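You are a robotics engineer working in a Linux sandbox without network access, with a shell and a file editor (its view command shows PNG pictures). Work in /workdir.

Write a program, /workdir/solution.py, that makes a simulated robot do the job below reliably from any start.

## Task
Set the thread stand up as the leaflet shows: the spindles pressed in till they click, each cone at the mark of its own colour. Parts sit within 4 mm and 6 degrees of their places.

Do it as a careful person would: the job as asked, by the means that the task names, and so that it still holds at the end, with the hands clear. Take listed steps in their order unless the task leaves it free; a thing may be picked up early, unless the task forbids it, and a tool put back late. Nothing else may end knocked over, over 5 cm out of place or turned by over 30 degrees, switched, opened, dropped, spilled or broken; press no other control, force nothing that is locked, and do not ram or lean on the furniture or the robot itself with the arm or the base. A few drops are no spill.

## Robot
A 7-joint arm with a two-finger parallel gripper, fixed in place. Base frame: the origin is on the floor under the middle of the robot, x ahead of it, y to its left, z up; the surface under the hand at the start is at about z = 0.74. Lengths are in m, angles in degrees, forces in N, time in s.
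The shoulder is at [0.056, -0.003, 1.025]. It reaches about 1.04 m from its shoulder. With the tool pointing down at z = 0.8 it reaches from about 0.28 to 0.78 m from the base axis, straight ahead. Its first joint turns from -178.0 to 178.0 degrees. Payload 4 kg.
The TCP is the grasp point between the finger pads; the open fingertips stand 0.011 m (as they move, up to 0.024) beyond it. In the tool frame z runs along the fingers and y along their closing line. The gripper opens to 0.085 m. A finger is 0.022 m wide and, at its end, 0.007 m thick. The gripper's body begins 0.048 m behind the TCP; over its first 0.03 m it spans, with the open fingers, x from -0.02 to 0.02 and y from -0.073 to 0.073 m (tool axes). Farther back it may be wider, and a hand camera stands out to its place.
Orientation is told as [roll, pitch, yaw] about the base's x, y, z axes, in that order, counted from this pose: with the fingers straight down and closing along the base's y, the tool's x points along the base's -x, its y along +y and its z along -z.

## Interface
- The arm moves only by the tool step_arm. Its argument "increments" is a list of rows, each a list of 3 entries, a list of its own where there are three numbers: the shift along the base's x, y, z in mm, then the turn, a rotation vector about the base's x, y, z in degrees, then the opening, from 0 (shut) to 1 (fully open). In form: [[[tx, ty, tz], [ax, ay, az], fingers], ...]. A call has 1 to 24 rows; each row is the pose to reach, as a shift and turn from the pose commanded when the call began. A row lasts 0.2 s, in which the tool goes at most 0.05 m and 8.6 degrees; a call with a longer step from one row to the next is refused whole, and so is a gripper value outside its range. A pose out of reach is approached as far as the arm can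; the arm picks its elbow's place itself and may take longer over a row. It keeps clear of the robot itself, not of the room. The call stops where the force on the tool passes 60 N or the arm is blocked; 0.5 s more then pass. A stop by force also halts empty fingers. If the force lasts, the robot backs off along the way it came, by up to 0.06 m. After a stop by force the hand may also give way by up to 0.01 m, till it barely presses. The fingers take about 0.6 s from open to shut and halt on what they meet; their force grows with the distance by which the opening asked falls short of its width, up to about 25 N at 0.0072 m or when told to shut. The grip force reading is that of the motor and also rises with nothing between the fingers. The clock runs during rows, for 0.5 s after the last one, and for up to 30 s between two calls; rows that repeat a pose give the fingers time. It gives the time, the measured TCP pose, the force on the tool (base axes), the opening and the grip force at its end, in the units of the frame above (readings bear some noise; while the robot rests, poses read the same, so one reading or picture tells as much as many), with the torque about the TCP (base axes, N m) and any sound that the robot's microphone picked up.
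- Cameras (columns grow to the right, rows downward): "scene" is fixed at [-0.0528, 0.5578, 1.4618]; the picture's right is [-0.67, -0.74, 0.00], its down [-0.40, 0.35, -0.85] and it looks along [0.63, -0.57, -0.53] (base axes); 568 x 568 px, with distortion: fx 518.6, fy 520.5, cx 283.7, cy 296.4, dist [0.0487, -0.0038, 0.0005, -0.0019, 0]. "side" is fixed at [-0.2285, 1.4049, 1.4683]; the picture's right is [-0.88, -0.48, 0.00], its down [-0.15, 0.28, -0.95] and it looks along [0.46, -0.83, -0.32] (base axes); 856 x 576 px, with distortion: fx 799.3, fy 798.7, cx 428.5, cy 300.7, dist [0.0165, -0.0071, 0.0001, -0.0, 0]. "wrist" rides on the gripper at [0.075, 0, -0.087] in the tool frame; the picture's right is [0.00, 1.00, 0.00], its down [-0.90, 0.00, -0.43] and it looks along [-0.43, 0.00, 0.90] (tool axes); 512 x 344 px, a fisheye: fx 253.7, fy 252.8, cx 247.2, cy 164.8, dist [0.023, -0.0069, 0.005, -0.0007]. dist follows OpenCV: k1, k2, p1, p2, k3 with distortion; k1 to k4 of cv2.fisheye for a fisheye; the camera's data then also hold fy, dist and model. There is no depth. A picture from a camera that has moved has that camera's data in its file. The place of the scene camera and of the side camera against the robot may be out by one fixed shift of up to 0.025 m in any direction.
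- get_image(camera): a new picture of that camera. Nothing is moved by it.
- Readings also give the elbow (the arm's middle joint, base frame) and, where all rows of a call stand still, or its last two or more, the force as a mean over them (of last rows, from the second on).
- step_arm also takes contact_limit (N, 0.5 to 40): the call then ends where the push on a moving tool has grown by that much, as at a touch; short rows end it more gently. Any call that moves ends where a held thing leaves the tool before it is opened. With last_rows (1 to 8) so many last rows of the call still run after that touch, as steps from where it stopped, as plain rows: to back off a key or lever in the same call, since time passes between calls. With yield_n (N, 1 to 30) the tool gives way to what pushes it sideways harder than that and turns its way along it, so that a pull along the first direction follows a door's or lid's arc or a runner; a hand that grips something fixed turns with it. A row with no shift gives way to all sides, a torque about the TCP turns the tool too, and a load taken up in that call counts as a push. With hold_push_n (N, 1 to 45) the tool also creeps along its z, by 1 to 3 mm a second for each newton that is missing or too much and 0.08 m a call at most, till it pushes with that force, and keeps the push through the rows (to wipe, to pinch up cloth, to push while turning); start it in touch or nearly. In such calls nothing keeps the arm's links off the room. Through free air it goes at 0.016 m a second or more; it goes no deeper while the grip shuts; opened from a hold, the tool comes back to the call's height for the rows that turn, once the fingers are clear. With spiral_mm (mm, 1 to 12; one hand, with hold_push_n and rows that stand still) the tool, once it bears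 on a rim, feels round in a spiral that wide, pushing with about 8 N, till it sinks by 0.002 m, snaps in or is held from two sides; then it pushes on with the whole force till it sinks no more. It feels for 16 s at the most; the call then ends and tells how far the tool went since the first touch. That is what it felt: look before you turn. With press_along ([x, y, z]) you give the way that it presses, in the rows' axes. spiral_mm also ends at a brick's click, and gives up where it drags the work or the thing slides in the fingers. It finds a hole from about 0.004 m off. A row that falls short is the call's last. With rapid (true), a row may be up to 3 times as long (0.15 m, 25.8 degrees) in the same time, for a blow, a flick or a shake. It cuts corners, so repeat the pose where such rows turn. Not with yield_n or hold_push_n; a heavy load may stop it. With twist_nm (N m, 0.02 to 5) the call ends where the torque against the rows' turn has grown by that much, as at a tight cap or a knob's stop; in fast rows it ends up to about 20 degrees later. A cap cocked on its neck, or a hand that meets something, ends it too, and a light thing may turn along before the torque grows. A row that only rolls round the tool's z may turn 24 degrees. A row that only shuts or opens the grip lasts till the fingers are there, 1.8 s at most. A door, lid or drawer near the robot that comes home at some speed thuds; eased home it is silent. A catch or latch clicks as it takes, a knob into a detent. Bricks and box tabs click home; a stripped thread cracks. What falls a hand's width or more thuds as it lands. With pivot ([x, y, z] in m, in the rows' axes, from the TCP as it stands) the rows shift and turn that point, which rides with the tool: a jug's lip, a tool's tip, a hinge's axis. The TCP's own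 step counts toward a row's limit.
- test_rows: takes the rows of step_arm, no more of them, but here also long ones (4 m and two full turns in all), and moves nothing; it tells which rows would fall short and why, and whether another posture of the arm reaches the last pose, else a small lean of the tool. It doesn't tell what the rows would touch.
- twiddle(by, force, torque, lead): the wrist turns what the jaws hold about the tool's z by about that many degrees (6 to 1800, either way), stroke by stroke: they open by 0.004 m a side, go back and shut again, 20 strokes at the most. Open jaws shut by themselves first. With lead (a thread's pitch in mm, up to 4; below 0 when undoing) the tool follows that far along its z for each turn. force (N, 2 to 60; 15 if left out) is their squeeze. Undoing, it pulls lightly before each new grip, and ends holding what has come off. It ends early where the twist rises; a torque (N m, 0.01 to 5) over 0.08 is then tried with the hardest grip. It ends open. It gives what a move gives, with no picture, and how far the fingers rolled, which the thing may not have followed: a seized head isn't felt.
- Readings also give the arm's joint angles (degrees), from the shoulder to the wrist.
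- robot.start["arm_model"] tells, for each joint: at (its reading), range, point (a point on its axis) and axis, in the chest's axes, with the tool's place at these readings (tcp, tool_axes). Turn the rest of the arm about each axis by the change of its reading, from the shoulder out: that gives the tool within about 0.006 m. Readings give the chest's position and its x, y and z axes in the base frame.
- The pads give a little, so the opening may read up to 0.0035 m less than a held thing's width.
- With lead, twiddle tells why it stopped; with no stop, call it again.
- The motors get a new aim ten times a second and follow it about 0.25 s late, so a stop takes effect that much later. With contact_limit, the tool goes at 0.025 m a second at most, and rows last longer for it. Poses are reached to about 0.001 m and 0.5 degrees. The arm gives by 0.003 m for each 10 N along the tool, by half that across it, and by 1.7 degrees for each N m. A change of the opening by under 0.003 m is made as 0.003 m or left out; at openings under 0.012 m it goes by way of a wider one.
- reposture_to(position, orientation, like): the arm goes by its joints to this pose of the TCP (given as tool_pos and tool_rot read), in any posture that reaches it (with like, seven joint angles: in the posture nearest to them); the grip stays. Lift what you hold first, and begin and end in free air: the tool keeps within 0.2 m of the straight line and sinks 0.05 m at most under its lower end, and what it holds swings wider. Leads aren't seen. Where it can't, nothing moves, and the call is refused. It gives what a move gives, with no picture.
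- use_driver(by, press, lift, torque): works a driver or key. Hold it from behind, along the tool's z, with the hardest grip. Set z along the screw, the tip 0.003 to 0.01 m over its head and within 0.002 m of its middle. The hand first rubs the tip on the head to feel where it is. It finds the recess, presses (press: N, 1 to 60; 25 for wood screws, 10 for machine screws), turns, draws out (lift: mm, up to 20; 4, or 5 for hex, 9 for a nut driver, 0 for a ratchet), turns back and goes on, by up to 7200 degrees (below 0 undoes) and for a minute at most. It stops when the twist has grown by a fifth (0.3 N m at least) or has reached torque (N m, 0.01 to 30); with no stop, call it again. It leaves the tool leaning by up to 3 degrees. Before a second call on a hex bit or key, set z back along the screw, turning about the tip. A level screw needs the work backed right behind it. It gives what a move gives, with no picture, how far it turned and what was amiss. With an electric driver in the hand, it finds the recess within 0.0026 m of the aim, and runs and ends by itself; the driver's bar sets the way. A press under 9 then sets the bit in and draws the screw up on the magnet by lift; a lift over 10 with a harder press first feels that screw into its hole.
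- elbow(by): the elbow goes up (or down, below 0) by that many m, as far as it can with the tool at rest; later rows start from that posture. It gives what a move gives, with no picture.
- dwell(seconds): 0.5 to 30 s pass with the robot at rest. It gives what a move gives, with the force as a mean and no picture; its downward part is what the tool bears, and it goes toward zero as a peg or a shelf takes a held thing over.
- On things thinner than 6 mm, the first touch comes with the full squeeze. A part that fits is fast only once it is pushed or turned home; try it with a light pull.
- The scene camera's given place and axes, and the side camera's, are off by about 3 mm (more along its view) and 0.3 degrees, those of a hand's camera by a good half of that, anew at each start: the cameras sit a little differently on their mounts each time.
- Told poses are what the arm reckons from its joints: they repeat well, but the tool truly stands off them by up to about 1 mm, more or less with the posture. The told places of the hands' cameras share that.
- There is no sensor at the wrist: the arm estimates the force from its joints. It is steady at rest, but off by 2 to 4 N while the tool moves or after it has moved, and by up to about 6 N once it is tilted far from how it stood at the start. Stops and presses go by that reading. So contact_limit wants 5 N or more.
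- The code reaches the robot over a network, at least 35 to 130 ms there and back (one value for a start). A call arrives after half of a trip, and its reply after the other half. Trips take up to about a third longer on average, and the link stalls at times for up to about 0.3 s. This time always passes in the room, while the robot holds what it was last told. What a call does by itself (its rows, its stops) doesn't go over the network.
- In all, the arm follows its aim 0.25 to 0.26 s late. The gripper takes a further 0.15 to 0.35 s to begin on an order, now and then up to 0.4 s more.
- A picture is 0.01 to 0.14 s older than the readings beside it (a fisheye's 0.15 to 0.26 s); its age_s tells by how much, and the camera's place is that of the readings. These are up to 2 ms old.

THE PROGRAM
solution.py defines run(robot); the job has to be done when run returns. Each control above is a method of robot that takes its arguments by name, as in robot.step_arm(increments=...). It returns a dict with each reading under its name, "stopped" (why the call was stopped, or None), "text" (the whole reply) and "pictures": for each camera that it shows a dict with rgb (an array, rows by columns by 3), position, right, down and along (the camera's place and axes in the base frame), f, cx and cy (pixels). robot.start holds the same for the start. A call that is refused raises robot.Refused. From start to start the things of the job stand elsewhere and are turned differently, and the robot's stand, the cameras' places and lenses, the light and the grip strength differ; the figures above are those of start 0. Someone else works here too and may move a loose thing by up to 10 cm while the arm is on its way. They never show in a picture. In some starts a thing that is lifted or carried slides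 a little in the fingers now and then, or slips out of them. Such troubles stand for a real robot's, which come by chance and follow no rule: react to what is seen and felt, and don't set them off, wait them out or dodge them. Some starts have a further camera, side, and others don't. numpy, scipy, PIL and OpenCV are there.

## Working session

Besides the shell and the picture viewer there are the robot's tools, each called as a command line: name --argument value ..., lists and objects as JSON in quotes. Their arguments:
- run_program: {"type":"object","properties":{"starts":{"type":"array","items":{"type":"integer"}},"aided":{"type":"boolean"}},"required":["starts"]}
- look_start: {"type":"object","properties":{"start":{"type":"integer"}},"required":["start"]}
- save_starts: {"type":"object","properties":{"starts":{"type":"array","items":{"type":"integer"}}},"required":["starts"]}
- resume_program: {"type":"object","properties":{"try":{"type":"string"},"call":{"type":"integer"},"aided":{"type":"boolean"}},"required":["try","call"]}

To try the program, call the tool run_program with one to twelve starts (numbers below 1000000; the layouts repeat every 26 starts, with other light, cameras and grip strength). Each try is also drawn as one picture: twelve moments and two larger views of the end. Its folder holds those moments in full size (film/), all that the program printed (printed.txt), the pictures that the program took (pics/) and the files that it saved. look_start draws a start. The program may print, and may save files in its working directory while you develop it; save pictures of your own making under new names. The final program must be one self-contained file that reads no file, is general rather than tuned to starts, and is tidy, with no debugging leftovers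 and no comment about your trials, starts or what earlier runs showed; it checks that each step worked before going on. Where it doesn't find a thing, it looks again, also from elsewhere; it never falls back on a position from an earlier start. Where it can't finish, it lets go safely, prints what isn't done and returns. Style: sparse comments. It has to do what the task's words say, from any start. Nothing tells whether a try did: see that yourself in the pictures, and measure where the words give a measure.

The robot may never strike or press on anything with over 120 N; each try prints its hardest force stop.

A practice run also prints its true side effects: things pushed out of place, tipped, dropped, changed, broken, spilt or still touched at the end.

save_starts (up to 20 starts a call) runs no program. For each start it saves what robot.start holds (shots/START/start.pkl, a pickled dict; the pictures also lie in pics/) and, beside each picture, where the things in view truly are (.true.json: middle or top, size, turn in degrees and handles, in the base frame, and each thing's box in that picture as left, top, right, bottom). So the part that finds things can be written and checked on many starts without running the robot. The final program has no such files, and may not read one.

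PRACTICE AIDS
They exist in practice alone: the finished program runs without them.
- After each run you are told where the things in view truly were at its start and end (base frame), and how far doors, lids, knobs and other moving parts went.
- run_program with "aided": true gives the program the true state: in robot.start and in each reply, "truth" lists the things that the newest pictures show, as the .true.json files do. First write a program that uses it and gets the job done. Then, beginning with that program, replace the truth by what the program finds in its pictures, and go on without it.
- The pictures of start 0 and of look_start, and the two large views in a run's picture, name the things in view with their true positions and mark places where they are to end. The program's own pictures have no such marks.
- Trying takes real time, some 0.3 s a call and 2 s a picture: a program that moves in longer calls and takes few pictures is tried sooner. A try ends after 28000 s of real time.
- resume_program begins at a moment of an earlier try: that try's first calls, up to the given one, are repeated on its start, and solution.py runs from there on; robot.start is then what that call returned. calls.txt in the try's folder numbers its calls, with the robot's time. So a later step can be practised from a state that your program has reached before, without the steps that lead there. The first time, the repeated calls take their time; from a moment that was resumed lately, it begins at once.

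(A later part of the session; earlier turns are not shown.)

```bash
cd /workdir && ls && ls runs | tail -20 && cat dev/build.sh && wc -l src/*.py && ls runs/021_start5 && tail -80 runs/021_start5/log.txt
```

```text
dev
pics
runs
shots
solution.py
src
start0
tab.py
v
015_start16
015_start19
015_start21
016_start11
016_start16
016_start19
016_start21
017_start11
018_start2
018_start22
018_start23
018_start24
018_start25
018_start3
018_start4
018_start5
019_start5
020_start5
021_start5
022_start5
#!/bin/sh
cd /workdir
if [ "$1" = final ]; then cat src/*.py > solution.py; else cat src/*.py dev/debug.py ${1:+dev/x_$1.py} > solution.py; fi
python3 -c "import ast;ast.parse(open('solution.py').read())" && wc -l solution.py
  125 src/10_geometry.py
  141 src/20_view.py
  113 src/30_shapes.py
  126 src/40_fitting.py
  180 src/50_finding.py
  115 src/60_arm.py
  145 src/70_planning.py
   74 src/75_choices.py
  167 src/80_bench.py
  182 src/85_hand.py
  358 src/90_job.py
 1726 total
calls.txt
film
film.png
log.txt
pics
printed.txt
solution.py
v001.pkl
v002.pkl
v003.pkl
v004.pkl
v005.pkl
v006.pkl
v007.pkl
v008.pkl
v009.pkl
v010.pkl
v011.pkl
v012.pkl
v013.pkl
v014.pkl
v015.pkl
v016.pkl
v017.pkl
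v018.pkl
v019.pkl
v020.pkl
v021.pkl
v022.pkl
v023.pkl
v024.pkl
v025.pkl
v026.pkl
v027.pkl
v028.pkl
v029.pkl
v030.pkl
v031.pkl
v032.pkl
v033.pkl
v034.pkl
v035.pkl
v036.pkl
v037.pkl
v038.pkl
v039.pkl
v040.pkl
v041.pkl
v042.pkl
v043.pkl
v044.pkl
v045.pkl
v046.pkl
v047.pkl
v048.pkl
v049.pkl
v050.pkl
v051.pkl
v052.pkl
v053.pkl
      #373 t1189 step 223.7,214.3,920.3 r 2,-9,65 F -3,-2,-2 gap 85.1    
      REFUSED reposture_to it found no way there; nothing moved
      #375 t1190 step 223.7,214.4,920.3 r 2,-9,65 F -3,-2,-2 gap 85.1    
      REFUSED reposture_to it found no way there; nothing moved
      #377 t1191 step 223.7,214.3,920.3 r 2,-9,65 F -3,-2,-2 gap 85.1    
      REFUSED reposture_to it found no way there; nothing moved
      #379 t1192 step 223.7,214.3,920.3 r 2,-9,65 F -3,-2,-2 gap 85.1    
      REFUSED reposture_to it found no way there; nothing moved
      #381 t1194 step 223.7,214.3,920.3 r 2,-9,65 F -3,-2,-2 gap 85.1    
      REFUSED reposture_to it found no way there; nothing moved
      #383 t1194 step 223.7,214.3,920.3 r 2,-9,65 F -3,-2,-2 gap 85.1    
      REFUSED reposture_to it found no way there; nothing moved
      #385 t1196 step 223.7,214.3,920.3 r 2,-9,65 F -3,-2,-2 gap 85.1    
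      REFUSED reposture_to it found no way there; nothing moved
      #387 t1197 step 223.7,214.3,920.3 r 2,-9,65 F -3,-2,-2 gap 85.1    
      REFUSED reposture_to it found no way there; nothing moved
      #389 t1198 step 223.7,214.4,920.3 r 2,-9,65 F -3,-2,-2 gap 85.1    
      REFUSED reposture_to it found no way there; nothing moved
      #391 t1199 step 223.7,214.3,920.3 r 2,-9,65 F -3,-2,-2 gap 85.1    
      REFUSED reposture_to it found no way there; nothing moved
      #393 t1200 step 223.7,214.3,920.3 r 2,-9,65 F -3,-2,-2 gap 85.1    
      REFUSED reposture_to it found no way there; nothing moved
      #395 t1201 step 223.7,214.3,920.3 r 2,-9,65 F -3,-2,-2 gap 85.1    
Traceback (most recent call last):
  File "solution.py", line 1794, in run
    try: _run(_Robot(robot))
         ~~~~^^^^^^^^^^^^^^^
  File "solution.py", line 1721, in run
    job.assemble()
    ~~~~~~~~~~~~^^
  File "solution.py", line 1694, in assemble
    self.mount_next(kind)
    ~~~~~~~~~~~~~~~^^^^^^
  File "solution.py", line 1664, in mount_next
    self.search(part)
    ~~~~~~~~~~~^^^^^^
  File "solution.py", line 1747, in new
    r=old(self,*a,**k)
  File "solution.py", line 1459, in search
    views = self.find_stand() if place is None else self.look_over(place)
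                                                    ~~~~~~~~~~~~~~^^^^^^^
  File "solution.py", line 1401, in look_over
    if any(self.hand.go(tool) for tool in tools):
       ~~~^^^^^^^^^^^^^^^^^^^^^^^^^^^^^^^^^^^^^^
  File "solution.py", line 1401, in <genexpr>
    if any(self.hand.go(tool) for tool in tools):
           ~~~~~~~~~~~~^^^^^^
  File "solution.py", line 1747, in new
    r=old(self,*a,**k)
  File "solution.py", line 1240, in go
    return path is not None and all(self.leg(*stop) for stop in path)
                                ~~~^^^^^^^^^^^^^^^^^^^^^^^^^^^^^^^^^^
  File "solution.py", line 1240, in <genexpr>
    return path is not None and all(self.leg(*stop) for stop in path)
                                    ~~~~~~~~^^^^^^^
  File "solution.py", line 1260, in leg
    return self.leg(tool_at(halfway), halfway) and self.leg(goal, joints)
                                                   ~~~~~~~~^^^^^^^^^^^^^^
  File "solution.py", line 1260, in leg
    return self.leg(tool_at(halfway), halfway) and self.leg(goal, joints)
                                                   ~~~~~~~~^^^^^^^^^^^^^^
  File "solution.py", line 1260, in leg
    return self.leg(tool_at(halfway), halfway) and self.leg(goal, joints)
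                                                   ~~~~~~~~^^^^^^^^^^^^^^
  File "solution.py", line 1253, in leg
    if span < 70 and self.persist(lambda: arm.swing(goal, joints)):
                     ~~~~~~~~~~~~^^^^^^^^^^^^^^^^^^^^^^^^^^^^^^^^^
  File "solution.py", line 1214, in persist
    if move():
       ~~~~^^
  File "solution.py", line 1253, in <lambda>
    if span < 70 and self.persist(lambda: arm.swing(goal, joints)):
                                          ~~~~~~~~~^^^^^^^^^^^^^^
  File "solution.py", line 793, in swing
    reply = self.robot.reposture_to(position=goal.p.tolist(), orientation=angles.tolist(), like=joints.tolist())
  File "solution.py", line 1757, in call
    if _D.clock>_D.cap: raise KeyboardInterrupt
                        ^^^^^^^^^^^^^^^^^^^^^^^
KeyboardInterrupt
```

```bash
cd /workdir && cat src/10_geometry.py src/20_view.py src/30_shapes.py
```

```text
"""Sets up the thread stand: spindles, felt pads, cone holders, cones, mast and thread guide."""
import collections
import contextlib
import copy
import functools
import itertools

import cv2
import numpy as np
from scipy.spatial.transform import Rotation

TABLE = 0.74
EX, EY, UP = np.eye(3)
TOOL_DOWN = np.diag([-1.0, 1.0, -1.0])


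def unit(v):
    v = np.asarray(v, float)
    return v / (np.linalg.norm(v, axis=-1, keepdims=True) + 1e-12)


def norm(v):
    return float(np.linalg.norm(v))


def turn(rotvec):
    return Rotation.from_rotvec(rotvec).as_matrix()


def rotvec(R):
    return Rotation.from_matrix(R).as_rotvec()


def rot_z(degrees):
    c, s = np.cos(np.radians(degrees)), np.sin(np.radians(degrees))
    return np.array([[c, -s, 0], [s, c, 0], [0, 0, 1]])


def rot_y(degrees):
    c, s = np.cos(np.radians(degrees)), np.sin(np.radians(degrees))
    return np.array([[c, 0, s], [0, 1, 0], [-s, 0, c]])


def heading(v):
    return float(np.degrees(np.arctan2(v[1], v[0])))


def angle(a, b):
    return float(np.degrees(np.arccos(np.clip(unit(a) @ unit(b), -1, 1))))


def wrap(degrees, period=360):
    return (degrees + period / 2) % period - period / 2


def align(a, b):
    """The shortest rotation that takes direction a to direction b."""
    return turn(unit(np.cross(a, b)) * np.radians(angle(a, b)))


def tool_rotation(yaw, lean):
    """Fingers lean from straight down toward yaw; for lean > 0 the camera is below them."""
    return rot_z(yaw) @ rot_y(-lean) @ TOOL_DOWN


class Pose:
    def __init__(self, p, R=np.eye(3)):
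        self.p, self.R = np.array(p, float), np.array(R, float)

    def __matmul__(self, other):
        if isinstance(other, Pose):
            return Pose(self.p + self.R @ other.p, self.R @ other.R)
        return np.asarray(other, float) @ self.R.T + self.p

    def inverse(self):
        return Pose(-self.R.T @ self.p, self.R.T)

    def shifted(self, by):
        return Pose(self.p + by, self.R)

    def at_height(self, z):
        return Pose([self.p[0], self.p[1], z], self.R)

    def levelled(self):
        return Pose(self.p, rot_z(self.yaw))

    @property
    def axis(self):
        return self.R[:, 2]

    @property
    def yaw(self):
        return heading(self.R[:, 0])

    @property
    def tilt(self):
        return angle(self.axis, UP)


def fingertip(gap):
    """How far the fingertips stand beyond the TCP at this opening."""
    return float(np.interp(gap, [0.02, 0.04, 0.06, 0.085], [0.024, 0.0222, 0.0187, 0.011]))


def finger_boxes(gap):
    """Convex pieces of both fingers as corner points in the tool frame."""
    y, z = gap / 2, fingertip(gap)
    pieces = [(0.011, [(y, z), (y + 0.007, z), (y + 0.008, z - 0.038), (y, z - 0.038)]),
              (0.008, [(y + 0.007, z - 0.017), (y + 0.014, z - 0.021), (y + 0.017, z - 0.04), (y + 0.007, z - 0.04)]),
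              (0.0135, [(y + 0.002, z - 0.038), (y + 0.016, z - 0.038), (y + 0.033, z - 0.051), (y + 0.03, z - 0.061),
                        (y + 0.002, z - 0.05)]),
              (0.0195, [(y + 0.001, z - 0.042), (y + 0.013, z - 0.04), (0.021, -0.079), (0.006, -0.079)]),
              (0.0135, [(y + 0.021, z - 0.05), (y + 0.033, z - 0.052), (0.071, -0.085), (0.04, -0.09)])]
    return [np.array([(sx * x, side * a, b) for a, b in section for sx in (-1, 1)])
            for x, section in pieces for side in (-1, 1)]


def filled(corners):
    """Points along all lines between the corners."""
    share = np.linspace(0, 1, 7)[:, None, None, None]
    return (share * corners[:, None] + (1 - share) * corners[None]).reshape(-1, 3)


def thinned(points, spacing):
    return points[np.unique(np.round(points / spacing), axis=0, return_index=True)[1]]


def ramp(x, low, high):
    return np.clip((x - low) / (high - low), 0, 1)


def sample(image, uv):
    uv = uv.astype(np.float32)
    return cv2.remap(image, uv[..., 0], uv[..., 1], cv2.INTER_LINEAR, borderMode=cv2.BORDER_CONSTANT)


class Lens:
    """What is learnt about the hand camera: its true seat on the hand and its colour cast."""

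    def __init__(self):
        self.mount = np.zeros(6)
        self.balance = np.ones(3, np.float32)

    def whiten(self, views):
        """Takes the palest pixels, those of the base and the leaflet, to be white."""
        pixels = np.vstack([view.shot["rgb"].reshape(-1, 3) for view in views])
        pixels = pixels[pixels.max(1) < 250]
        white = pixels[pixels[:, 2] >= np.percentile(pixels[:, 2], 96)].mean(0)
        self.balance = (white.mean() / white).astype(np.float32)
        for view in views:
            view.refresh()


class View:
    """A picture of the hand camera with its geometry and its colour maps."""

    def __init__(self, shot, lens, tool, gap):
        self.shot, self.lens, self.tool, self.gap = shot, lens, tool, gap
        u, _, vt = np.linalg.svd(np.array([shot["right"], shot["down"], shot["along"]], float).T)
        self.told = Pose(shot["position"], u @ vt)
        self.focal = np.array([shot["f"], shot.get("fy", shot["f"])])
        self.centre = np.array([shot["cx"], shot["cy"]])
        self.k = np.array(shot["dist"], float)
        self.refresh()

    def place(self):
        self.eye = self.told @ Pose(self.lens.mount[:3], turn(self.lens.mount[3:]))

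    def refresh(self):
        self.place()
        self.rgb = cv2.GaussianBlur(self.shot["rgb"].astype(np.float32) * self.lens.balance / 255, (0, 0), 0.6)
        self.free = self.unmasked()
        self.level = float(np.percentile(self.rgb.max(2)[self.free > 0], 60))
        self.hsv = cv2.cvtColor(self.rgb, cv2.COLOR_RGB2HSV)
        self.maps = {}

    def stretch(self, t):
        k, t2 = self.k, t * t
        return 1 + t2 * (k[0] + t2 * (k[1] + t2 * (k[2] + t2 * k[3])))

    def project(self, points):
        q = (points - self.eye.p) @ self.eye.R
        r = np.hypot(q[..., 0], q[..., 1]) + 1e-12
        t = np.minimum(np.arctan2(r, q[..., 2]), 1.5)
        return q[..., :2] * (t * self.stretch(t) / r)[..., None] * self.focal + self.centre

    def ray(self, uv):
        m = (np.asarray(uv, float) - self.centre) / self.focal
        t = d = np.linalg.norm(m, axis=-1) + 1e-12
        for _ in range(6):
            t = d / self.stretch(t)
        return np.concatenate([m * (np.sin(t) / d)[..., None], np.cos(t)[..., None]], -1) @ self.eye.R.T

    def hit(self, uv, z):
        ray = self.ray(uv)
        return self.eye.p + ray * ((z - self.eye.p[2]) / np.minimum(ray[..., 2], -1e-3))[..., None]

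    def pixel_size(self, point):
        return norm(point - self.eye.p) / self.focal[0]

    def sees(self, points):
        return sample(self.free, self.project(np.atleast_2d(points))[None])[0] > 0.99

    def unmasked(self):
        """1 where the picture shows the room rather than the hand or the lens's rim."""
        h, w = self.shot["rgb"].shape[:2]
        mask = np.zeros((h, w), np.uint8)
        cv2.circle(mask, tuple(int(c) for c in self.centre), int(1.08 * self.focal[0]), 1, -1)
        palm = np.array(list(itertools.product((-0.02, 0.02), (-0.045, 0.045), (-0.064, -0.075))))
        return self.blanked(mask, [self.tool @ filled(corners) for corners in finger_boxes(self.gap) + [palm]], 3)

    def blanked(self, mask, bodies, rim):
        for points in bodies:
            cv2.fillConvexPoly(mask, cv2.convexHull(np.round(self.project(points)).astype(np.int32)), 0)
        return cv2.erode(mask, np.ones((rim, rim), np.uint8)).astype(np.float32)

    def beside(self, things):
        """A copy of this view that shows nothing where these things are."""
        bodies = [points[self.sees(points)] for points in (pose @ shape.skin for shape, pose in things)]
        view = copy.copy(self)
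        view.free, view.maps = self.free * self.blanked(np.ones(self.free.shape, np.uint8), filter(len, bodies), 9), {}
        return view

    def paint(self, name):
        """How surely each pixel has this colour, from 0 to 1."""
        if name not in self.maps:
            hue, sat, val = self.hsv[..., 0], self.hsv[..., 1], self.hsv[..., 2] / self.level
            if name == "black":
                sure = ramp(val, 0.55, 0.38) * ramp(sat * val, 0.17, 0.12)
            elif name == "vivid":
                sure = ramp(sat, 0.25, 0.4)
            elif name in ("metal", "bright"):
                sure = ramp(sat * val, 0.31, 0.22) * ramp(val, 0.25, 0.4)
            elif name == "white":
                sure = ramp(val, 0.55, 0.7) * ramp(sat, 0.28, 0.18)
            else:
                middle, spread, pale = HUES[name]
                sure = ramp(np.abs(wrap(hue - middle)), spread + 2.5, spread - 2.5) * ramp(sat, pale - 0.08, pale + 0.08)
                sure *= ramp(val, 0.1, 0.16)
            self.maps[name] = (sure * self.free).astype(np.float32)
        return self.maps[name]

    def grain(self):
        """Strength and direction of the picture's edges, as the two parts of the doubled angle."""
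        if "grain" not in self.maps:
            gx, gy = (cv2.Sobel(self.rgb, -1, *d) / 4 for d in ((1, 0), (0, 1)))
            terms = [cv2.GaussianBlur(t.sum(2), (0, 0), 0.8) for t in (gx * gx - gy * gy, 2 * gx * gy, gx * gx + gy * gy)]
            faint = 0.08 * (self.rgb.mean(2) + 0.2 * self.level)
            self.maps["grain"] = np.dstack(terms[:2]) * (self.free / (terms[2] + faint ** 2))[..., None]
        return self.maps["grain"]

    def blobs(self, name, z, least, most):
        """Places at height z of the patches of one colour whose area lies between least and most."""
        mask = cv2.morphologyEx((self.paint(name) > 0.5).astype(np.uint8), cv2.MORPH_OPEN, np.ones((2, 2), np.uint8))
        _, _, stats, middles = cv2.connectedComponentsWithStats(mask)
        places = self.hit(middles[1:] - 0.5, z)
        areas = stats[1:, cv2.CC_STAT_AREA] * (np.linalg.norm(places - self.eye.p, axis=1) / self.focal[0]) ** 2
        return [p for p, a in zip(places, areas) if least < a < most and on_table(p)]


HUES = {"teal": (185, 25, 0.25), "pink": (332, 17, 0.27), "red": (359, 13, 0.25), "yellow": (52, 13.5, 0.45),
        "brass": (45, 11, 0.55)}


def on_table(p):
    return (0.18 < p[..., 0]) & (np.hypot(p[..., 0], p[..., 1]) < 1.0)


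class Solid:
    """A box with rounded corners, a cylinder or a frustum that stands along z."""

    def __init__(self, paint, z, radius=0.0, half=(0.0, 0.0), at=(0.0, 0.0), hollow=False, rims=(True, True)):
        self.paint, self.z, self.hollow, self.rims = paint, z, hollow, rims
        self.radius = np.broadcast_to(radius, 2).astype(float)
        self.half, self.at = np.array(half, float), np.array(at, float)

    def distance(self, points):
        low, high = self.z
        z = points[..., 2]
        q = np.abs(points[..., :2] - self.at) - self.half
        side = np.linalg.norm(np.maximum(q, 0), axis=-1) + np.minimum(q.max(-1), 0) - np.interp(z, self.z, self.radius)
        end = np.maximum(low - z, z - high) - (0.001 if self.hollow else 0)
        return np.hypot(np.maximum(side, 0), np.maximum(end, 0)) + np.minimum(np.maximum(side, end), 0)

    def ring(self, end):
        r = self.radius[end]
        arc = np.linspace(0, 90, 1 if r == 0 else 7) if self.half.any() else np.arange(0, 90, 7.5)
        corners = [self.half * sign + r * rot_z(90 * k + a)[:2, 0]
                   for k, sign in enumerate(((1, 1), (-1, 1), (-1, -1), (1, -1))) for a in arc]
        return np.column_stack([corners + self.at, np.full(len(corners), self.z[end])])

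    def edges(self):
        """Rows of point, stretch of edge, the normals of the two faces that meet there, and whether it is sharp."""
        rings = self.ring(0), self.ring(1)
        walls = unit(np.cross(np.roll(rings[0], -1, 0) - rings[0], rings[1] - rings[0])) * (-1 if self.hollow else 1)
        lines = [(a, b, wall, cap, True) for ring, cap, shown in zip(rings, (-UP, UP), self.rims) if shown
                 for a, b, wall in zip(ring, np.roll(ring, -1, 0), walls)]
        if self.z[1] - self.z[0] > 0.004 and not self.hollow:
            lines += [(a, b, one, other, one @ other < 0.5) for a, b, one, other in zip(*rings, walls, np.roll(walls, 1, 0))]
        rows = []
        for a, b, one, other, sharp in lines:
            n = int(np.clip(norm(b - a) / 0.003 + 0.37, 1, 40))
            rows += [np.r_[a + (b - a) * (i + 0.5) / n, (b - a) / n, one, other, sharp] for i in range(n)]
        return np.array(rows)


def patch(paint, z, radius=0.0, half=(0.0, 0.0), at=(0.0, 0.0)):
    """A mark or a blind hole on an upper face."""
    return Solid(paint, (z - 1e-4, z), radius, half, at, rims=(False, True))


class Shape:
    def __init__(self, *solids, squash=1.0):
        self.scale = np.array([1, squash, 1])
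        self.solids = [solid for solid in solids if solid.z[1] - solid.z[0] > 0.001]
        edges = [solid.edges() for solid in solids]
        self.paints = np.repeat([solid.paint for solid in solids], [len(e) for e in edges])
        self.edges = np.vstack(edges)
        self.edges[:, :6] *= np.tile(self.scale, 2)
        self.height = max(solid.z[1] for solid in solids)
        self.middle = np.array([0, 0, self.height / 2])
        self.size = np.linalg.norm(self.edges[:, :3] - self.middle, axis=1).max()
        self.skin = thinned(self.edges[:, :3], 0.008)

    def distance(self, points):
        points = points / self.scale
        d = np.min([s.distance(points) for s in self.solids if not s.hollow], axis=0)
        return np.max([d] + [-s.distance(points) for s in self.solids if s.hollow], axis=0)

    def hides(self, points, eye):
        """Whether this shape stands between the points and the eye, all in its own frame."""
        ways = unit(eye - points)
        nearest = ((self.middle - points) * ways).sum(1)
        near = np.linalg.norm(points + ways * nearest[:, None] - self.middle, axis=1) < self.size
        steps = np.maximum(nearest[near] - self.size, 0)[:, None] + np.geomspace(0.001, min(2 * self.size, 0.2), 24)
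        near[near] = (self.distance(points[near, None] + ways[near, None] * steps[..., None]) < -0.0003).any(1)
        return near


COLOURS = ("yellow", "pink", "teal")
SLOTS = (-0.1, 0.0, 0.1)
PLATE, MARK_X, SOCKET_X, SOCKET_TOP, EYE_X = 0.02, -0.039, 0.06, 0.047, -0.058
UPPER, LOWER = dict(rims=(False, True)), dict(rims=(True, False))

BASE = Shape(Solid("white", (0, PLATE), 0.02, (0.0449, 0.1298), (0.014, 0), **UPPER),
             Solid("any", (PLATE, SOCKET_TOP), half=(0.0137, 0.0137), at=(SOCKET_X, 0), **UPPER),
             patch("dark", SOCKET_TOP, half=(0.0064, 0.0064), at=(SOCKET_X, 0)),
             *[patch("dark", PLATE, 0.00455, at=(0, y)) for y in SLOTS],
             *[patch("vivid", PLATE, half=(0.008, 0.022), at=(MARK_X, y)) for y in SLOTS])
SPINDLE = Shape(Solid("brass", (0, 0.004), (0.003, 0.0044), **LOWER), Solid("brass", (0.004, 0.014), 0.0044, **UPPER),
                Solid("metal", (0.014, 0.0926), 0.0044, **UPPER), Solid("any", (0.0926, 0.094), (0.0044, 0.0033), **UPPER))
PAD, PINCHED_PAD = (Shape(Solid("red", (0, 0.006), 0.025), Solid("red", (0, 0.006), 0.0052, hollow=True), squash=squash)
                    for squash in (1.0, 0.95))
HOLDER = Shape(Solid("black", (0, 0.045), (0.0157, 0.0119)), patch("dark", 0.045, 0.0049))
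MAST = Shape(Solid("metal", (0, 0.25), half=(0.00585, 0.00585)))
# the sides of a lying rod mirror the table, so only its upper face or the glint along it shows well
LYING = {"mast": [Shape(Solid("metal", (0, 0.25), half=(0.0002, 0.00585), at=(-0.0056, 0)))],
         "spindle": [SPINDLE, Shape(Solid("brass", (0, 0.004), (0.003, 0.004), **LOWER), Solid("brass", (0.004, 0.014), 0.004, **UPPER),
                                    Solid("bright", (0.014, 0.094), 0.0017, at=(-0.0015, 0), **UPPER))]}
# seen from the fingers, the mast's foot is lighter than the hole under it and its top end darker than what lies beyond
HELD_MAST = Shape(Solid("bright", (0, 0.002), half=(0.00585, 0.00585), **LOWER),
                  Solid("metal", (0.002, 0.248), half=(0.00585, 0.00585), rims=(False, False)),
                  Solid("dark", (0.248, 0.25), half=(0.00585, 0.00585), **UPPER))
LEAFLET = Shape(Solid("white", (0, 0.305), half=(0.001, 0.21)))
RACKS = {"spindle": Shape(Solid("any", (0, 0.02), half=(0.017, 0.03))), "mast": Shape(Solid("any", (0, 0.035), half=(0.018, 0.018)))}


def cone_shape(colour):
    return Shape(Solid("any", (0, 0.009), 0.0205, **LOWER), Solid(colour, (0.009, 0.0142), (0.021, 0.0271), **LOWER),
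                 Solid(colour, (0.0142, 0.0942), (0.0271, 0.0185)), Solid(colour, (0.0942, 0.096), (0.0185, 0.013), **UPPER),
                 Solid("any", (0.096, 0.108), (0.013, 0.0119), **UPPER), patch("dark", 0.108, 0.0088))


def guide_shape(colours):
    return Shape(Solid("black", (0, 0.0235), half=(0.0117, 0.0117)),
                 Solid("black", (0, 0.0072), half=(0.014, 0.005), at=(-0.0255, 0)),
                 Solid("black", (0, 0.0072), half=(0.0044, 0.105), at=(-0.0437, 0)),
                 *[Solid(colour, (0, 0.0062), radius, at=(EYE_X, y), hollow=hollow)
                   for colour, y in zip(colours, SLOTS) for radius, hollow in ((0.0108, False), (0.0048, True))])
```

```bash
cd /workdir && cat src/40_fitting.py src/50_finding.py
```

```text
def outline(shape, pose, view, screens=()):
    """Visible edge points of a shape: places, pixels, outward picture normals, lengths in pixels and paints."""
    eye = pose.inverse() @ view.eye.p
    points, run, one, other, sharp = np.split(shape.edges, [3, 6, 9, 12], axis=1)
    facing = ((eye - points) * one).sum(1) > 0, ((eye - points) * other).sum(1) > 0
    rim = facing[0] != facing[1]
    i = np.flatnonzero(rim | (facing[0] & (sharp[:, 0] > 0)))
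    i = i[view.sees(pose @ points[i])] if len(i) else i
    i = i[~shape.hides(points[i], eye)]
    for screen, place in screens:
        i = i[~screen.hides((place.inverse() @ pose) @ points[i], place.inverse() @ view.eye.p)]
    places = pose @ points[i]
    uv = view.project(places)
    along = view.project(pose @ (points[i] + run[i] / 10)) - uv
    across = unit(along)[:, ::-1] * (1, -1)
    outward = view.project(pose @ (points[i] + 1e-4 * (one[i] + other[i]))) - uv
    across *= np.where((across * outward).sum(1) < 0, -1, 1)[:, None]
    flat = np.isin(shape.paints[i], ("dark", "vivid"))
    return places, uv, across, 10 * np.linalg.norm(along, axis=1), np.where(rim[i] | flat, shape.paints[i], "crease")


def find_edges(view, uv, across, paints, reach, keep=4):
    """The strongest colour steps along each normal that suit the paint: offsets in pixels and strengths."""
    steps = np.arange(-reach - 3, reach + 3.1, 0.5)
    lines = uv[:, None] + steps[:, None] * across[:, None]
    along = across[:, None, ::-1] * (1, -1)
    before, middle, after = (sample(view.rgb, lines + a * along) for a in (-1.2, 0, 1.2))
    colour = (before + middle + after) / 3
    grey = colour.mean(-1) + 0.2 * view.level
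    for paint in set(paints) & set(COLOURS):
        i = paints == paint
        own = unit(np.tensordot(sample(view.paint(paint), lines[i]), colour[i], 2))
        colour[i] = 1.5 * colour[i] - 1.1 * (colour[i] @ own)[..., None] * own
    step = np.linalg.norm(colour[:, 7:-3] - colour[:, 3:-7], axis=-1)
    peak = (step[:, 1:-1] >= step[:, :-2]) & (step[:, 1:-1] > step[:, 2:])
    at = steps[6:-6] + 0.25 * (step[:, 2:] - step[:, :-2]) / np.maximum(2 * step[:, 1:-1] - step[:, 2:] - step[:, :-2], 1e-6)
    contrast = (step[:, 1:-1] / grey[:, 6:-6]) ** 2
    skew = (np.linalg.norm(after - before, axis=-1)[:, 6:-6] / grey[:, 6:-6]) ** 2
    strength = peak * contrast / (contrast + 3 * skew + 0.08 ** 2) * (sample(view.free, lines)[:, 6:-6] > 0.99)
    deep, inner, outer = np.s_[:, :-12], np.s_[:, 2:-10], np.s_[:, 10:-2]
    for paint in set(paints) - {"any", "crease"}:
        i = paints == paint
        if paint in ("dark", "black"):
            strength[i] *= ramp(grey[i][outer] / grey[i][inner], 1.0, 1.15)
        if paint == "bright":
            strength[i] *= ramp(grey[i][inner] / grey[i][outer], 1.0, 1.15)
        if paint != "dark":
            sure = sample(view.paint(paint), lines[i])
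            lead = np.maximum(sure[deep], sure[inner]) - {"black": 0.3, "metal": 0, "bright": 0}.get(paint, 0.9) * sure[outer]
            strength[i] *= 0.05 + 0.95 * np.clip(1.5 * lead, 0, 1)
    order = np.argsort(-strength * np.exp(-0.5 * (steps[6:-6] / reach) ** 2), axis=1)[:, :keep]
    return np.take_along_axis(at, order, 1), np.take_along_axis(strength, order, 1)


def best_shift(slope, at, strength, weight, prior, blur):
    """The change of the unknowns, in standard deviations, that lays most of the outline on edges."""
    def match(u, width):
        miss = at - (u @ slope.T)[..., None]
        return miss, strength * np.exp(-0.5 * (miss / width) ** 2)

    def merit(u, width):
        return np.log1p(match(u, width)[1].max(-1) / 0.1) @ weight - 0.5 * ((u + prior) ** 2).sum(1)

    u = np.zeros((1, len(prior)))
    if blur > 2:
        tries = np.vstack([u, np.random.default_rng(0).normal(size=(300, len(prior)))])
        u = np.vstack([u, tries[np.argsort(-merit(tries, blur))[:12]]])
    for width in np.geomspace(blur, 1, 9):
        miss, like = match(u, width)
        share = like / (like.sum(-1, keepdims=True) + 0.1) * weight[:, None] / width ** 2
        stiffness = (share.sum(-1)[:, None] * slope.T) @ slope + np.eye(len(prior))
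        u = u + np.linalg.solve(stiffness, ((share * miss).sum(-1) @ slope - u - prior)[..., None])[..., 0]
    u = u[np.argmax(merit(u, 1))]
    return u, match(u, 1.3)[1].max(-1)


class Fit:
    """The pose of a shape that best suits the edges in some views, and the share of its outline that they bear out."""

    def __init__(self, shape, guess, views, shift, tilt, axes=np.eye(3), pivot=None, screens=(), lens=None, rounds=3):
        self.pose, self.support, self.lengths, self.by_view = guess, 0.0, np.zeros(len(views)), np.zeros(len(views))
        pivot = guess @ shape.middle if pivot is None else pivot
        spread = np.r_[np.broadcast_to(shift, 3), np.radians(np.broadcast_to(tilt, 3))]
        if lens:
            spread, mount = np.r_[spread, [0.003] * 3, [0.005] * 3], lens.mount.copy()
        u = np.zeros(len(spread))
        for number in range(rounds):
            rows = [self.measure(shape, view, screens, spread, axes, pivot + axes @ (u * spread)[:3], number) for view in views]
            if not any(rows):
                return
            slope, at, strength, length, across = (np.concatenate(column) for column in zip(*filter(None, rows)))
            blur = np.clip(np.median(np.linalg.norm(slope, axis=1)) / 3, 2.01, 5) if number == 0 else 2
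            change, agree = best_shift(slope, at, strength, length / 10, u, blur)
            u += change
            R = turn(axes @ (u * spread)[3:6])
            self.pose = Pose(pivot + axes @ (u * spread)[:3] + R @ (guess.p - pivot), R @ guess.R)
            if lens:
                lens.mount = mount + (u * spread)[6:]
                for view in views:
                    view.place()
        owner = np.repeat(range(len(views)), [len(row[0]) if row else 0 for row in rows])
        self.lengths = np.bincount(owner, length, len(views))
        for i, total in enumerate(self.lengths + 10):
            mine = length * (owner == i)
            share = agree @ mine / total
            self.by_view[i] = max(0, share - norm((agree - share) * mine @ across) / total)
        self.support = float(self.by_view @ self.lengths / self.lengths.sum())

    @property
    def proof(self):
        """Support that a single picture cannot give by chance."""
        return (self.support + sorted([0, 0, *self.by_view])[-2]) / 2

    def measure(self, shape, view, screens, spread, axes, pivot, number):
        places, uv, across, length, paints = outline(shape, self.pose, view, screens)
        if len(places) < 3:
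            return None
        pull = np.stack([((view.project(places + 1e-4 * e) - uv) * across).sum(1) for e in np.eye(3)], 1) / 1e-4
        slope = np.hstack([pull @ axes, np.cross(places - pivot, pull) @ axes,
                           -pull @ view.eye.R, -np.cross(places - view.eye.p, pull) @ view.eye.R])[:, :len(spread)] * spread
        reach = np.clip(2.5 * np.linalg.norm(slope, axis=1).max(), 4, 40 if number == 0 else 8 if number == 1 else 4)
        at, strength = find_edges(view, uv, across, paints, round(reach))
        noise = np.hypot(0.5, 0.00025 * np.linalg.norm(pull, axis=1))[:, None]
        return slope / noise, at / noise, strength, np.minimum(length, 8) * np.where(paints == "crease", 0.3, 1), across


class Part:
    """A part of the kit, with its pose where that is known and the place where it was last."""

    def __init__(self, kind, shape, colour=None):
        self.kind, self.shape, self.colour = kind, shape, colour
        self.pose = self.hint = None
        self.tries, self.shunned = 0, []

    @property
    def name(self):
        return f"{self.colour} {self.kind}" if self.colour else self.kind

    @property
    def middle(self):
        return self.pose @ self.shape.middle

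    @property
    def round(self):
        return self.kind not in ("mast", "guide")

    @property
    def rod(self):
        return self.kind in LYING


def resting(shape, middle, tilt, toward, level=TABLE + 0.003):
    """A shape with its top tipped toward a heading, lying on the level under the given place."""
    R = rot_z(toward) @ rot_y(tilt)
    p = middle - R @ shape.middle
    return Pose([p[0], p[1], level - (shape.skin @ R.T)[:, 2].min()], R)


def refit(part, guess, views, shift, tilt, screens=()):
    """Fits a part near a guess; what is nearly upright is taken to stand, and a fallen mast to lie on a face."""
    own = 0.01 if part.round else 4
    if part.rod and guess.tilt > 45:
        guess = Pose(guess.p, rot_z(heading(guess.axis)) @ rot_y(guess.tilt))
        fits = [Fit(shape, guess, views, shift, (tilt, tilt, own / 8), guess.R, screens=screens, rounds=4) for shape in LYING[part.kind]]
        return max(fits, key=lambda fit: fit.proof)
    fit = Fit(part.shape, guess, views, shift, (tilt, tilt, own), guess.R, screens=screens)
    if fit.support and fit.pose.tilt < 4 and part.kind != "pad":
        R = align(fit.pose.axis, UP) @ fit.pose.R
        upright = Pose(fit.pose @ part.shape.middle - R @ part.shape.middle, R)
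        again = Fit(part.shape, upright, views, 0.0015, (0.5, 0.5, own), upright.R, screens=screens, rounds=2)
        return again if again.support > fit.support - 0.03 else fit
    return fit


def distinct(places, apart):
    kept = []
    for p in places:
        if all(norm((p - q)[:2]) > apart for q in kept):
            kept.append(p)
    return kept


def rows_of_three(views, z, least, most):
    """Guesses at a thing with three coloured spots in a row: the middle spot's place and the row's heading."""
    guesses = []
    for view in views:
        spots = [(colour, p) for colour in COLOURS for p in view.blobs(colour, z, least, most)]
        for (one, a), (other, b) in itertools.permutations(spots, 2):
            if one != other and abs(norm(a - b) - 0.1) < 0.012:
                third = any(norm(2 * b - a - p) < 0.02 for _, p in spots)
                guesses.append((not third, Pose(b, rot_z(heading(b - a) - 90))))
                guesses.append((True, Pose(a, rot_z(heading(b - a) - 90))))
    kept = []
    for _, pose in sorted(guesses, key=lambda guess: guess[0]):
        if all(norm(pose.p - other.p) > 0.015 or abs(wrap(pose.yaw - other.yaw)) > 15 for other in kept):
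            kept.append(pose)
    return kept[:16]


def find_base(views, screens=()):
    best = None
    for row in rows_of_three(views, TABLE + PLATE, 2.5e-4, 1.2e-3):
        guess = Pose(row @ [-MARK_X, 0, -PLATE], row.R)
        fit = Fit(BASE, guess, views, (0.005, 0.005, 0.002), (0.2, 0.2, 2), screens=screens)
        if fit.support > 0.3 and (best is None or fit.support > best.support):
            best = fit
    return best and best.pose.levelled().at_height(TABLE)


def find_leaflet(base, views):
    """The leaflet leans behind the stand; the hand has to keep clear of it."""
    fits = [Fit(LEAFLET, base @ Pose([x, y, 0.005], rot_y(30)), views, (0.015, 0.015, 0.002), (0.3, 2, 3))
            for x in (0.15, 0.18) for y in np.linspace(-0.08, 0.08, 5)]
    return max(fits, key=lambda fit: fit.support).pose


def mark_colours(base, views):
    spots = [base @ [[MARK_X, y + step, PLATE] for step in (-0.012, 0, 0.012)] for y in SLOTS]
    seen = [{colour: sum(sample(v.paint(colour), v.project(points)[None]).sum() for v in views) for colour in COLOURS}
            for points in spots]
    return max(itertools.permutations(COLOURS), key=lambda order: sum(s[c] for s, c in zip(seen, order)))


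def ridges(views, points, axis, radius):
    """How much it looks as if a metal rod ran through each point along the axis."""
    total = seen = 0
    for view in views:
        side = radius * unit(np.cross(axis, points - view.eye.p))
        left, right = view.project(points - side), view.project(points + side)
        x, y = np.moveaxis(unit(right - left), -1, 0)
        edge = np.minimum(*[(sample(view.grain(), uv) * np.dstack([x * x - y * y, 2 * x * y])).sum(-1) for uv in (left, right)])
        metal = sample(view.paint("metal"), (left + right) / 2)
        total, seen = total + metal * np.maximum(edge, -0.1), seen + sample(view.free, left) * sample(view.free, right)
    return (total / (seen + 1)).astype(np.float32)


def peaks(score, count):
    top = np.argwhere((score == cv2.dilate(score, np.ones((9, 9), np.uint8))) & (score > 0.03))
    return [tuple(i) for i in top[np.argsort(-score[tuple(top.T)])[:count]]]


GRID = 0.0025


def table_grid(z):
    x, y = np.meshgrid(np.arange(0.3, 0.86, GRID), np.arange(-0.72, 0.56, GRID), indexing="ij")
    return np.dstack([x, y, np.full(x.shape, z)])


def standing_rods(shape, radius, views, count):
    heights = np.linspace(TABLE + 0.045, TABLE + shape.height - 0.005, 7)
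    score = np.mean([ridges(views, table_grid(z), UP, radius) for z in heights], axis=0)
    grid = table_grid(TABLE + 0.006)
    return [Pose(grid[i]) for i in peaks(score, count)]


def lying_rods(shape, radius, views, count):
    grid, scores = table_grid(TABLE + 0.008), []
    reach = int(0.45 * shape.height / GRID)
    headings = np.arange(0, 180, 3)
    for toward in headings:
        way = rot_z(toward) @ EX
        if toward % 15 == 0:
            ridge = ridges(views, grid, rot_z(toward + 6) @ EX, radius)
        line = np.zeros((2 * reach + 1,) * 2, np.float32)
        cv2.line(line, *[tuple(int(round(reach * (1 + k * c))) for c in way[1::-1]) for k in (-1, 1)], 1)
        scores.append(cv2.filter2D(ridge, -1, line / line.sum()))
    best = np.argmax(scores, axis=0)
    return [(grid[i], headings[best[i]]) for i in peaks(np.max(scores, axis=0), count)]


def guesses(part, views, thorough):
    """Poses worth trying for a part, with the doubt in their place and tilt: first as it usually stands, then fallen."""
    shape, around = part.shape, range(0, 360, 30)

    def spots(paint, z, least, most, apart):
        return distinct([p for view in views for p in view.blobs(paint, z, least, most)], apart)

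    if part.kind == "guide":
        heights, tilts, doubt = ((0.03, 0.065, 0.13), (0, 60, 120, 180), 12) if thorough else ((0.01,), (0, -171), 3)
        return [(row @ Pose([0, 0, 0], rot_y(tilt)) @ Pose([-EYE_X, 0, -0.005]), 0.008, doubt)
                for z in heights for row in rows_of_three(views, TABLE + z, 8e-5, 7e-4) for tilt in tilts]
    if part.kind == "mast" and not thorough:
        return [(pose @ Pose([0, 0, 0], rot_z(yaw)), 0.003, 1) for pose in standing_rods(shape, 0.0065, views, 12) for yaw in (-30, 0, 30)]
    if part.kind == "mast":
        return [(resting(shape, middle, tilt, toward), (0.006, 0.004, 0.02), 4)
                for middle, toward in lying_rods(shape, 0.0065, views, 10) for tilt in (90, 82, 98)]
    if part.kind == "spindle" and not thorough:
        return [(pose, 0.003, 1) for pose in standing_rods(shape, 0.0044, views, 70)]
    if part.kind == "spindle":
        return [(resting(shape, tip + rot_z(a) @ [0.04, 0, 0], 90, a), 0.005, 6)
                for tip in spots("brass", TABLE + 0.008, 3e-5, 2.5e-4, 0.012) for a in range(0, 360, 20)]
    if part.kind == "pad":
        seeds = spots("red", TABLE + 0.015, 3e-4, 4e-3, 0.015)
        if not thorough:
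            return [(Pose(p), 0.006, 4) for p in seeds]
        return [(resting(shape, p, tilt, a), 0.008, 15) for p in seeds for tilt in (25, 60) for a in around[::2]]
    if part.kind == "holder":
        seeds = spots("black", TABLE + 0.022, 3e-4, 3e-3, 0.015)
        stances = [(95, a, 10) for a in around] if thorough else [(0, 0, 8), (180, 0, 8)]
        return [(resting(shape, p, tilt, a), 0.006, doubt) for p in seeds for tilt, a, doubt in stances]
    seeds = spots(part.colour, TABLE + (0.035 if thorough else 0.06), 9e-4, 9e-3, 0.025)
    stances = [(96, a, 10) for a in around] + [(45, a, 15) for a in around[::2]] if thorough else [(0, 0, 4)]
    return [(resting(shape, p, tilt, a), 0.011, doubt) for p in seeds for tilt, a, doubt in stances]
```

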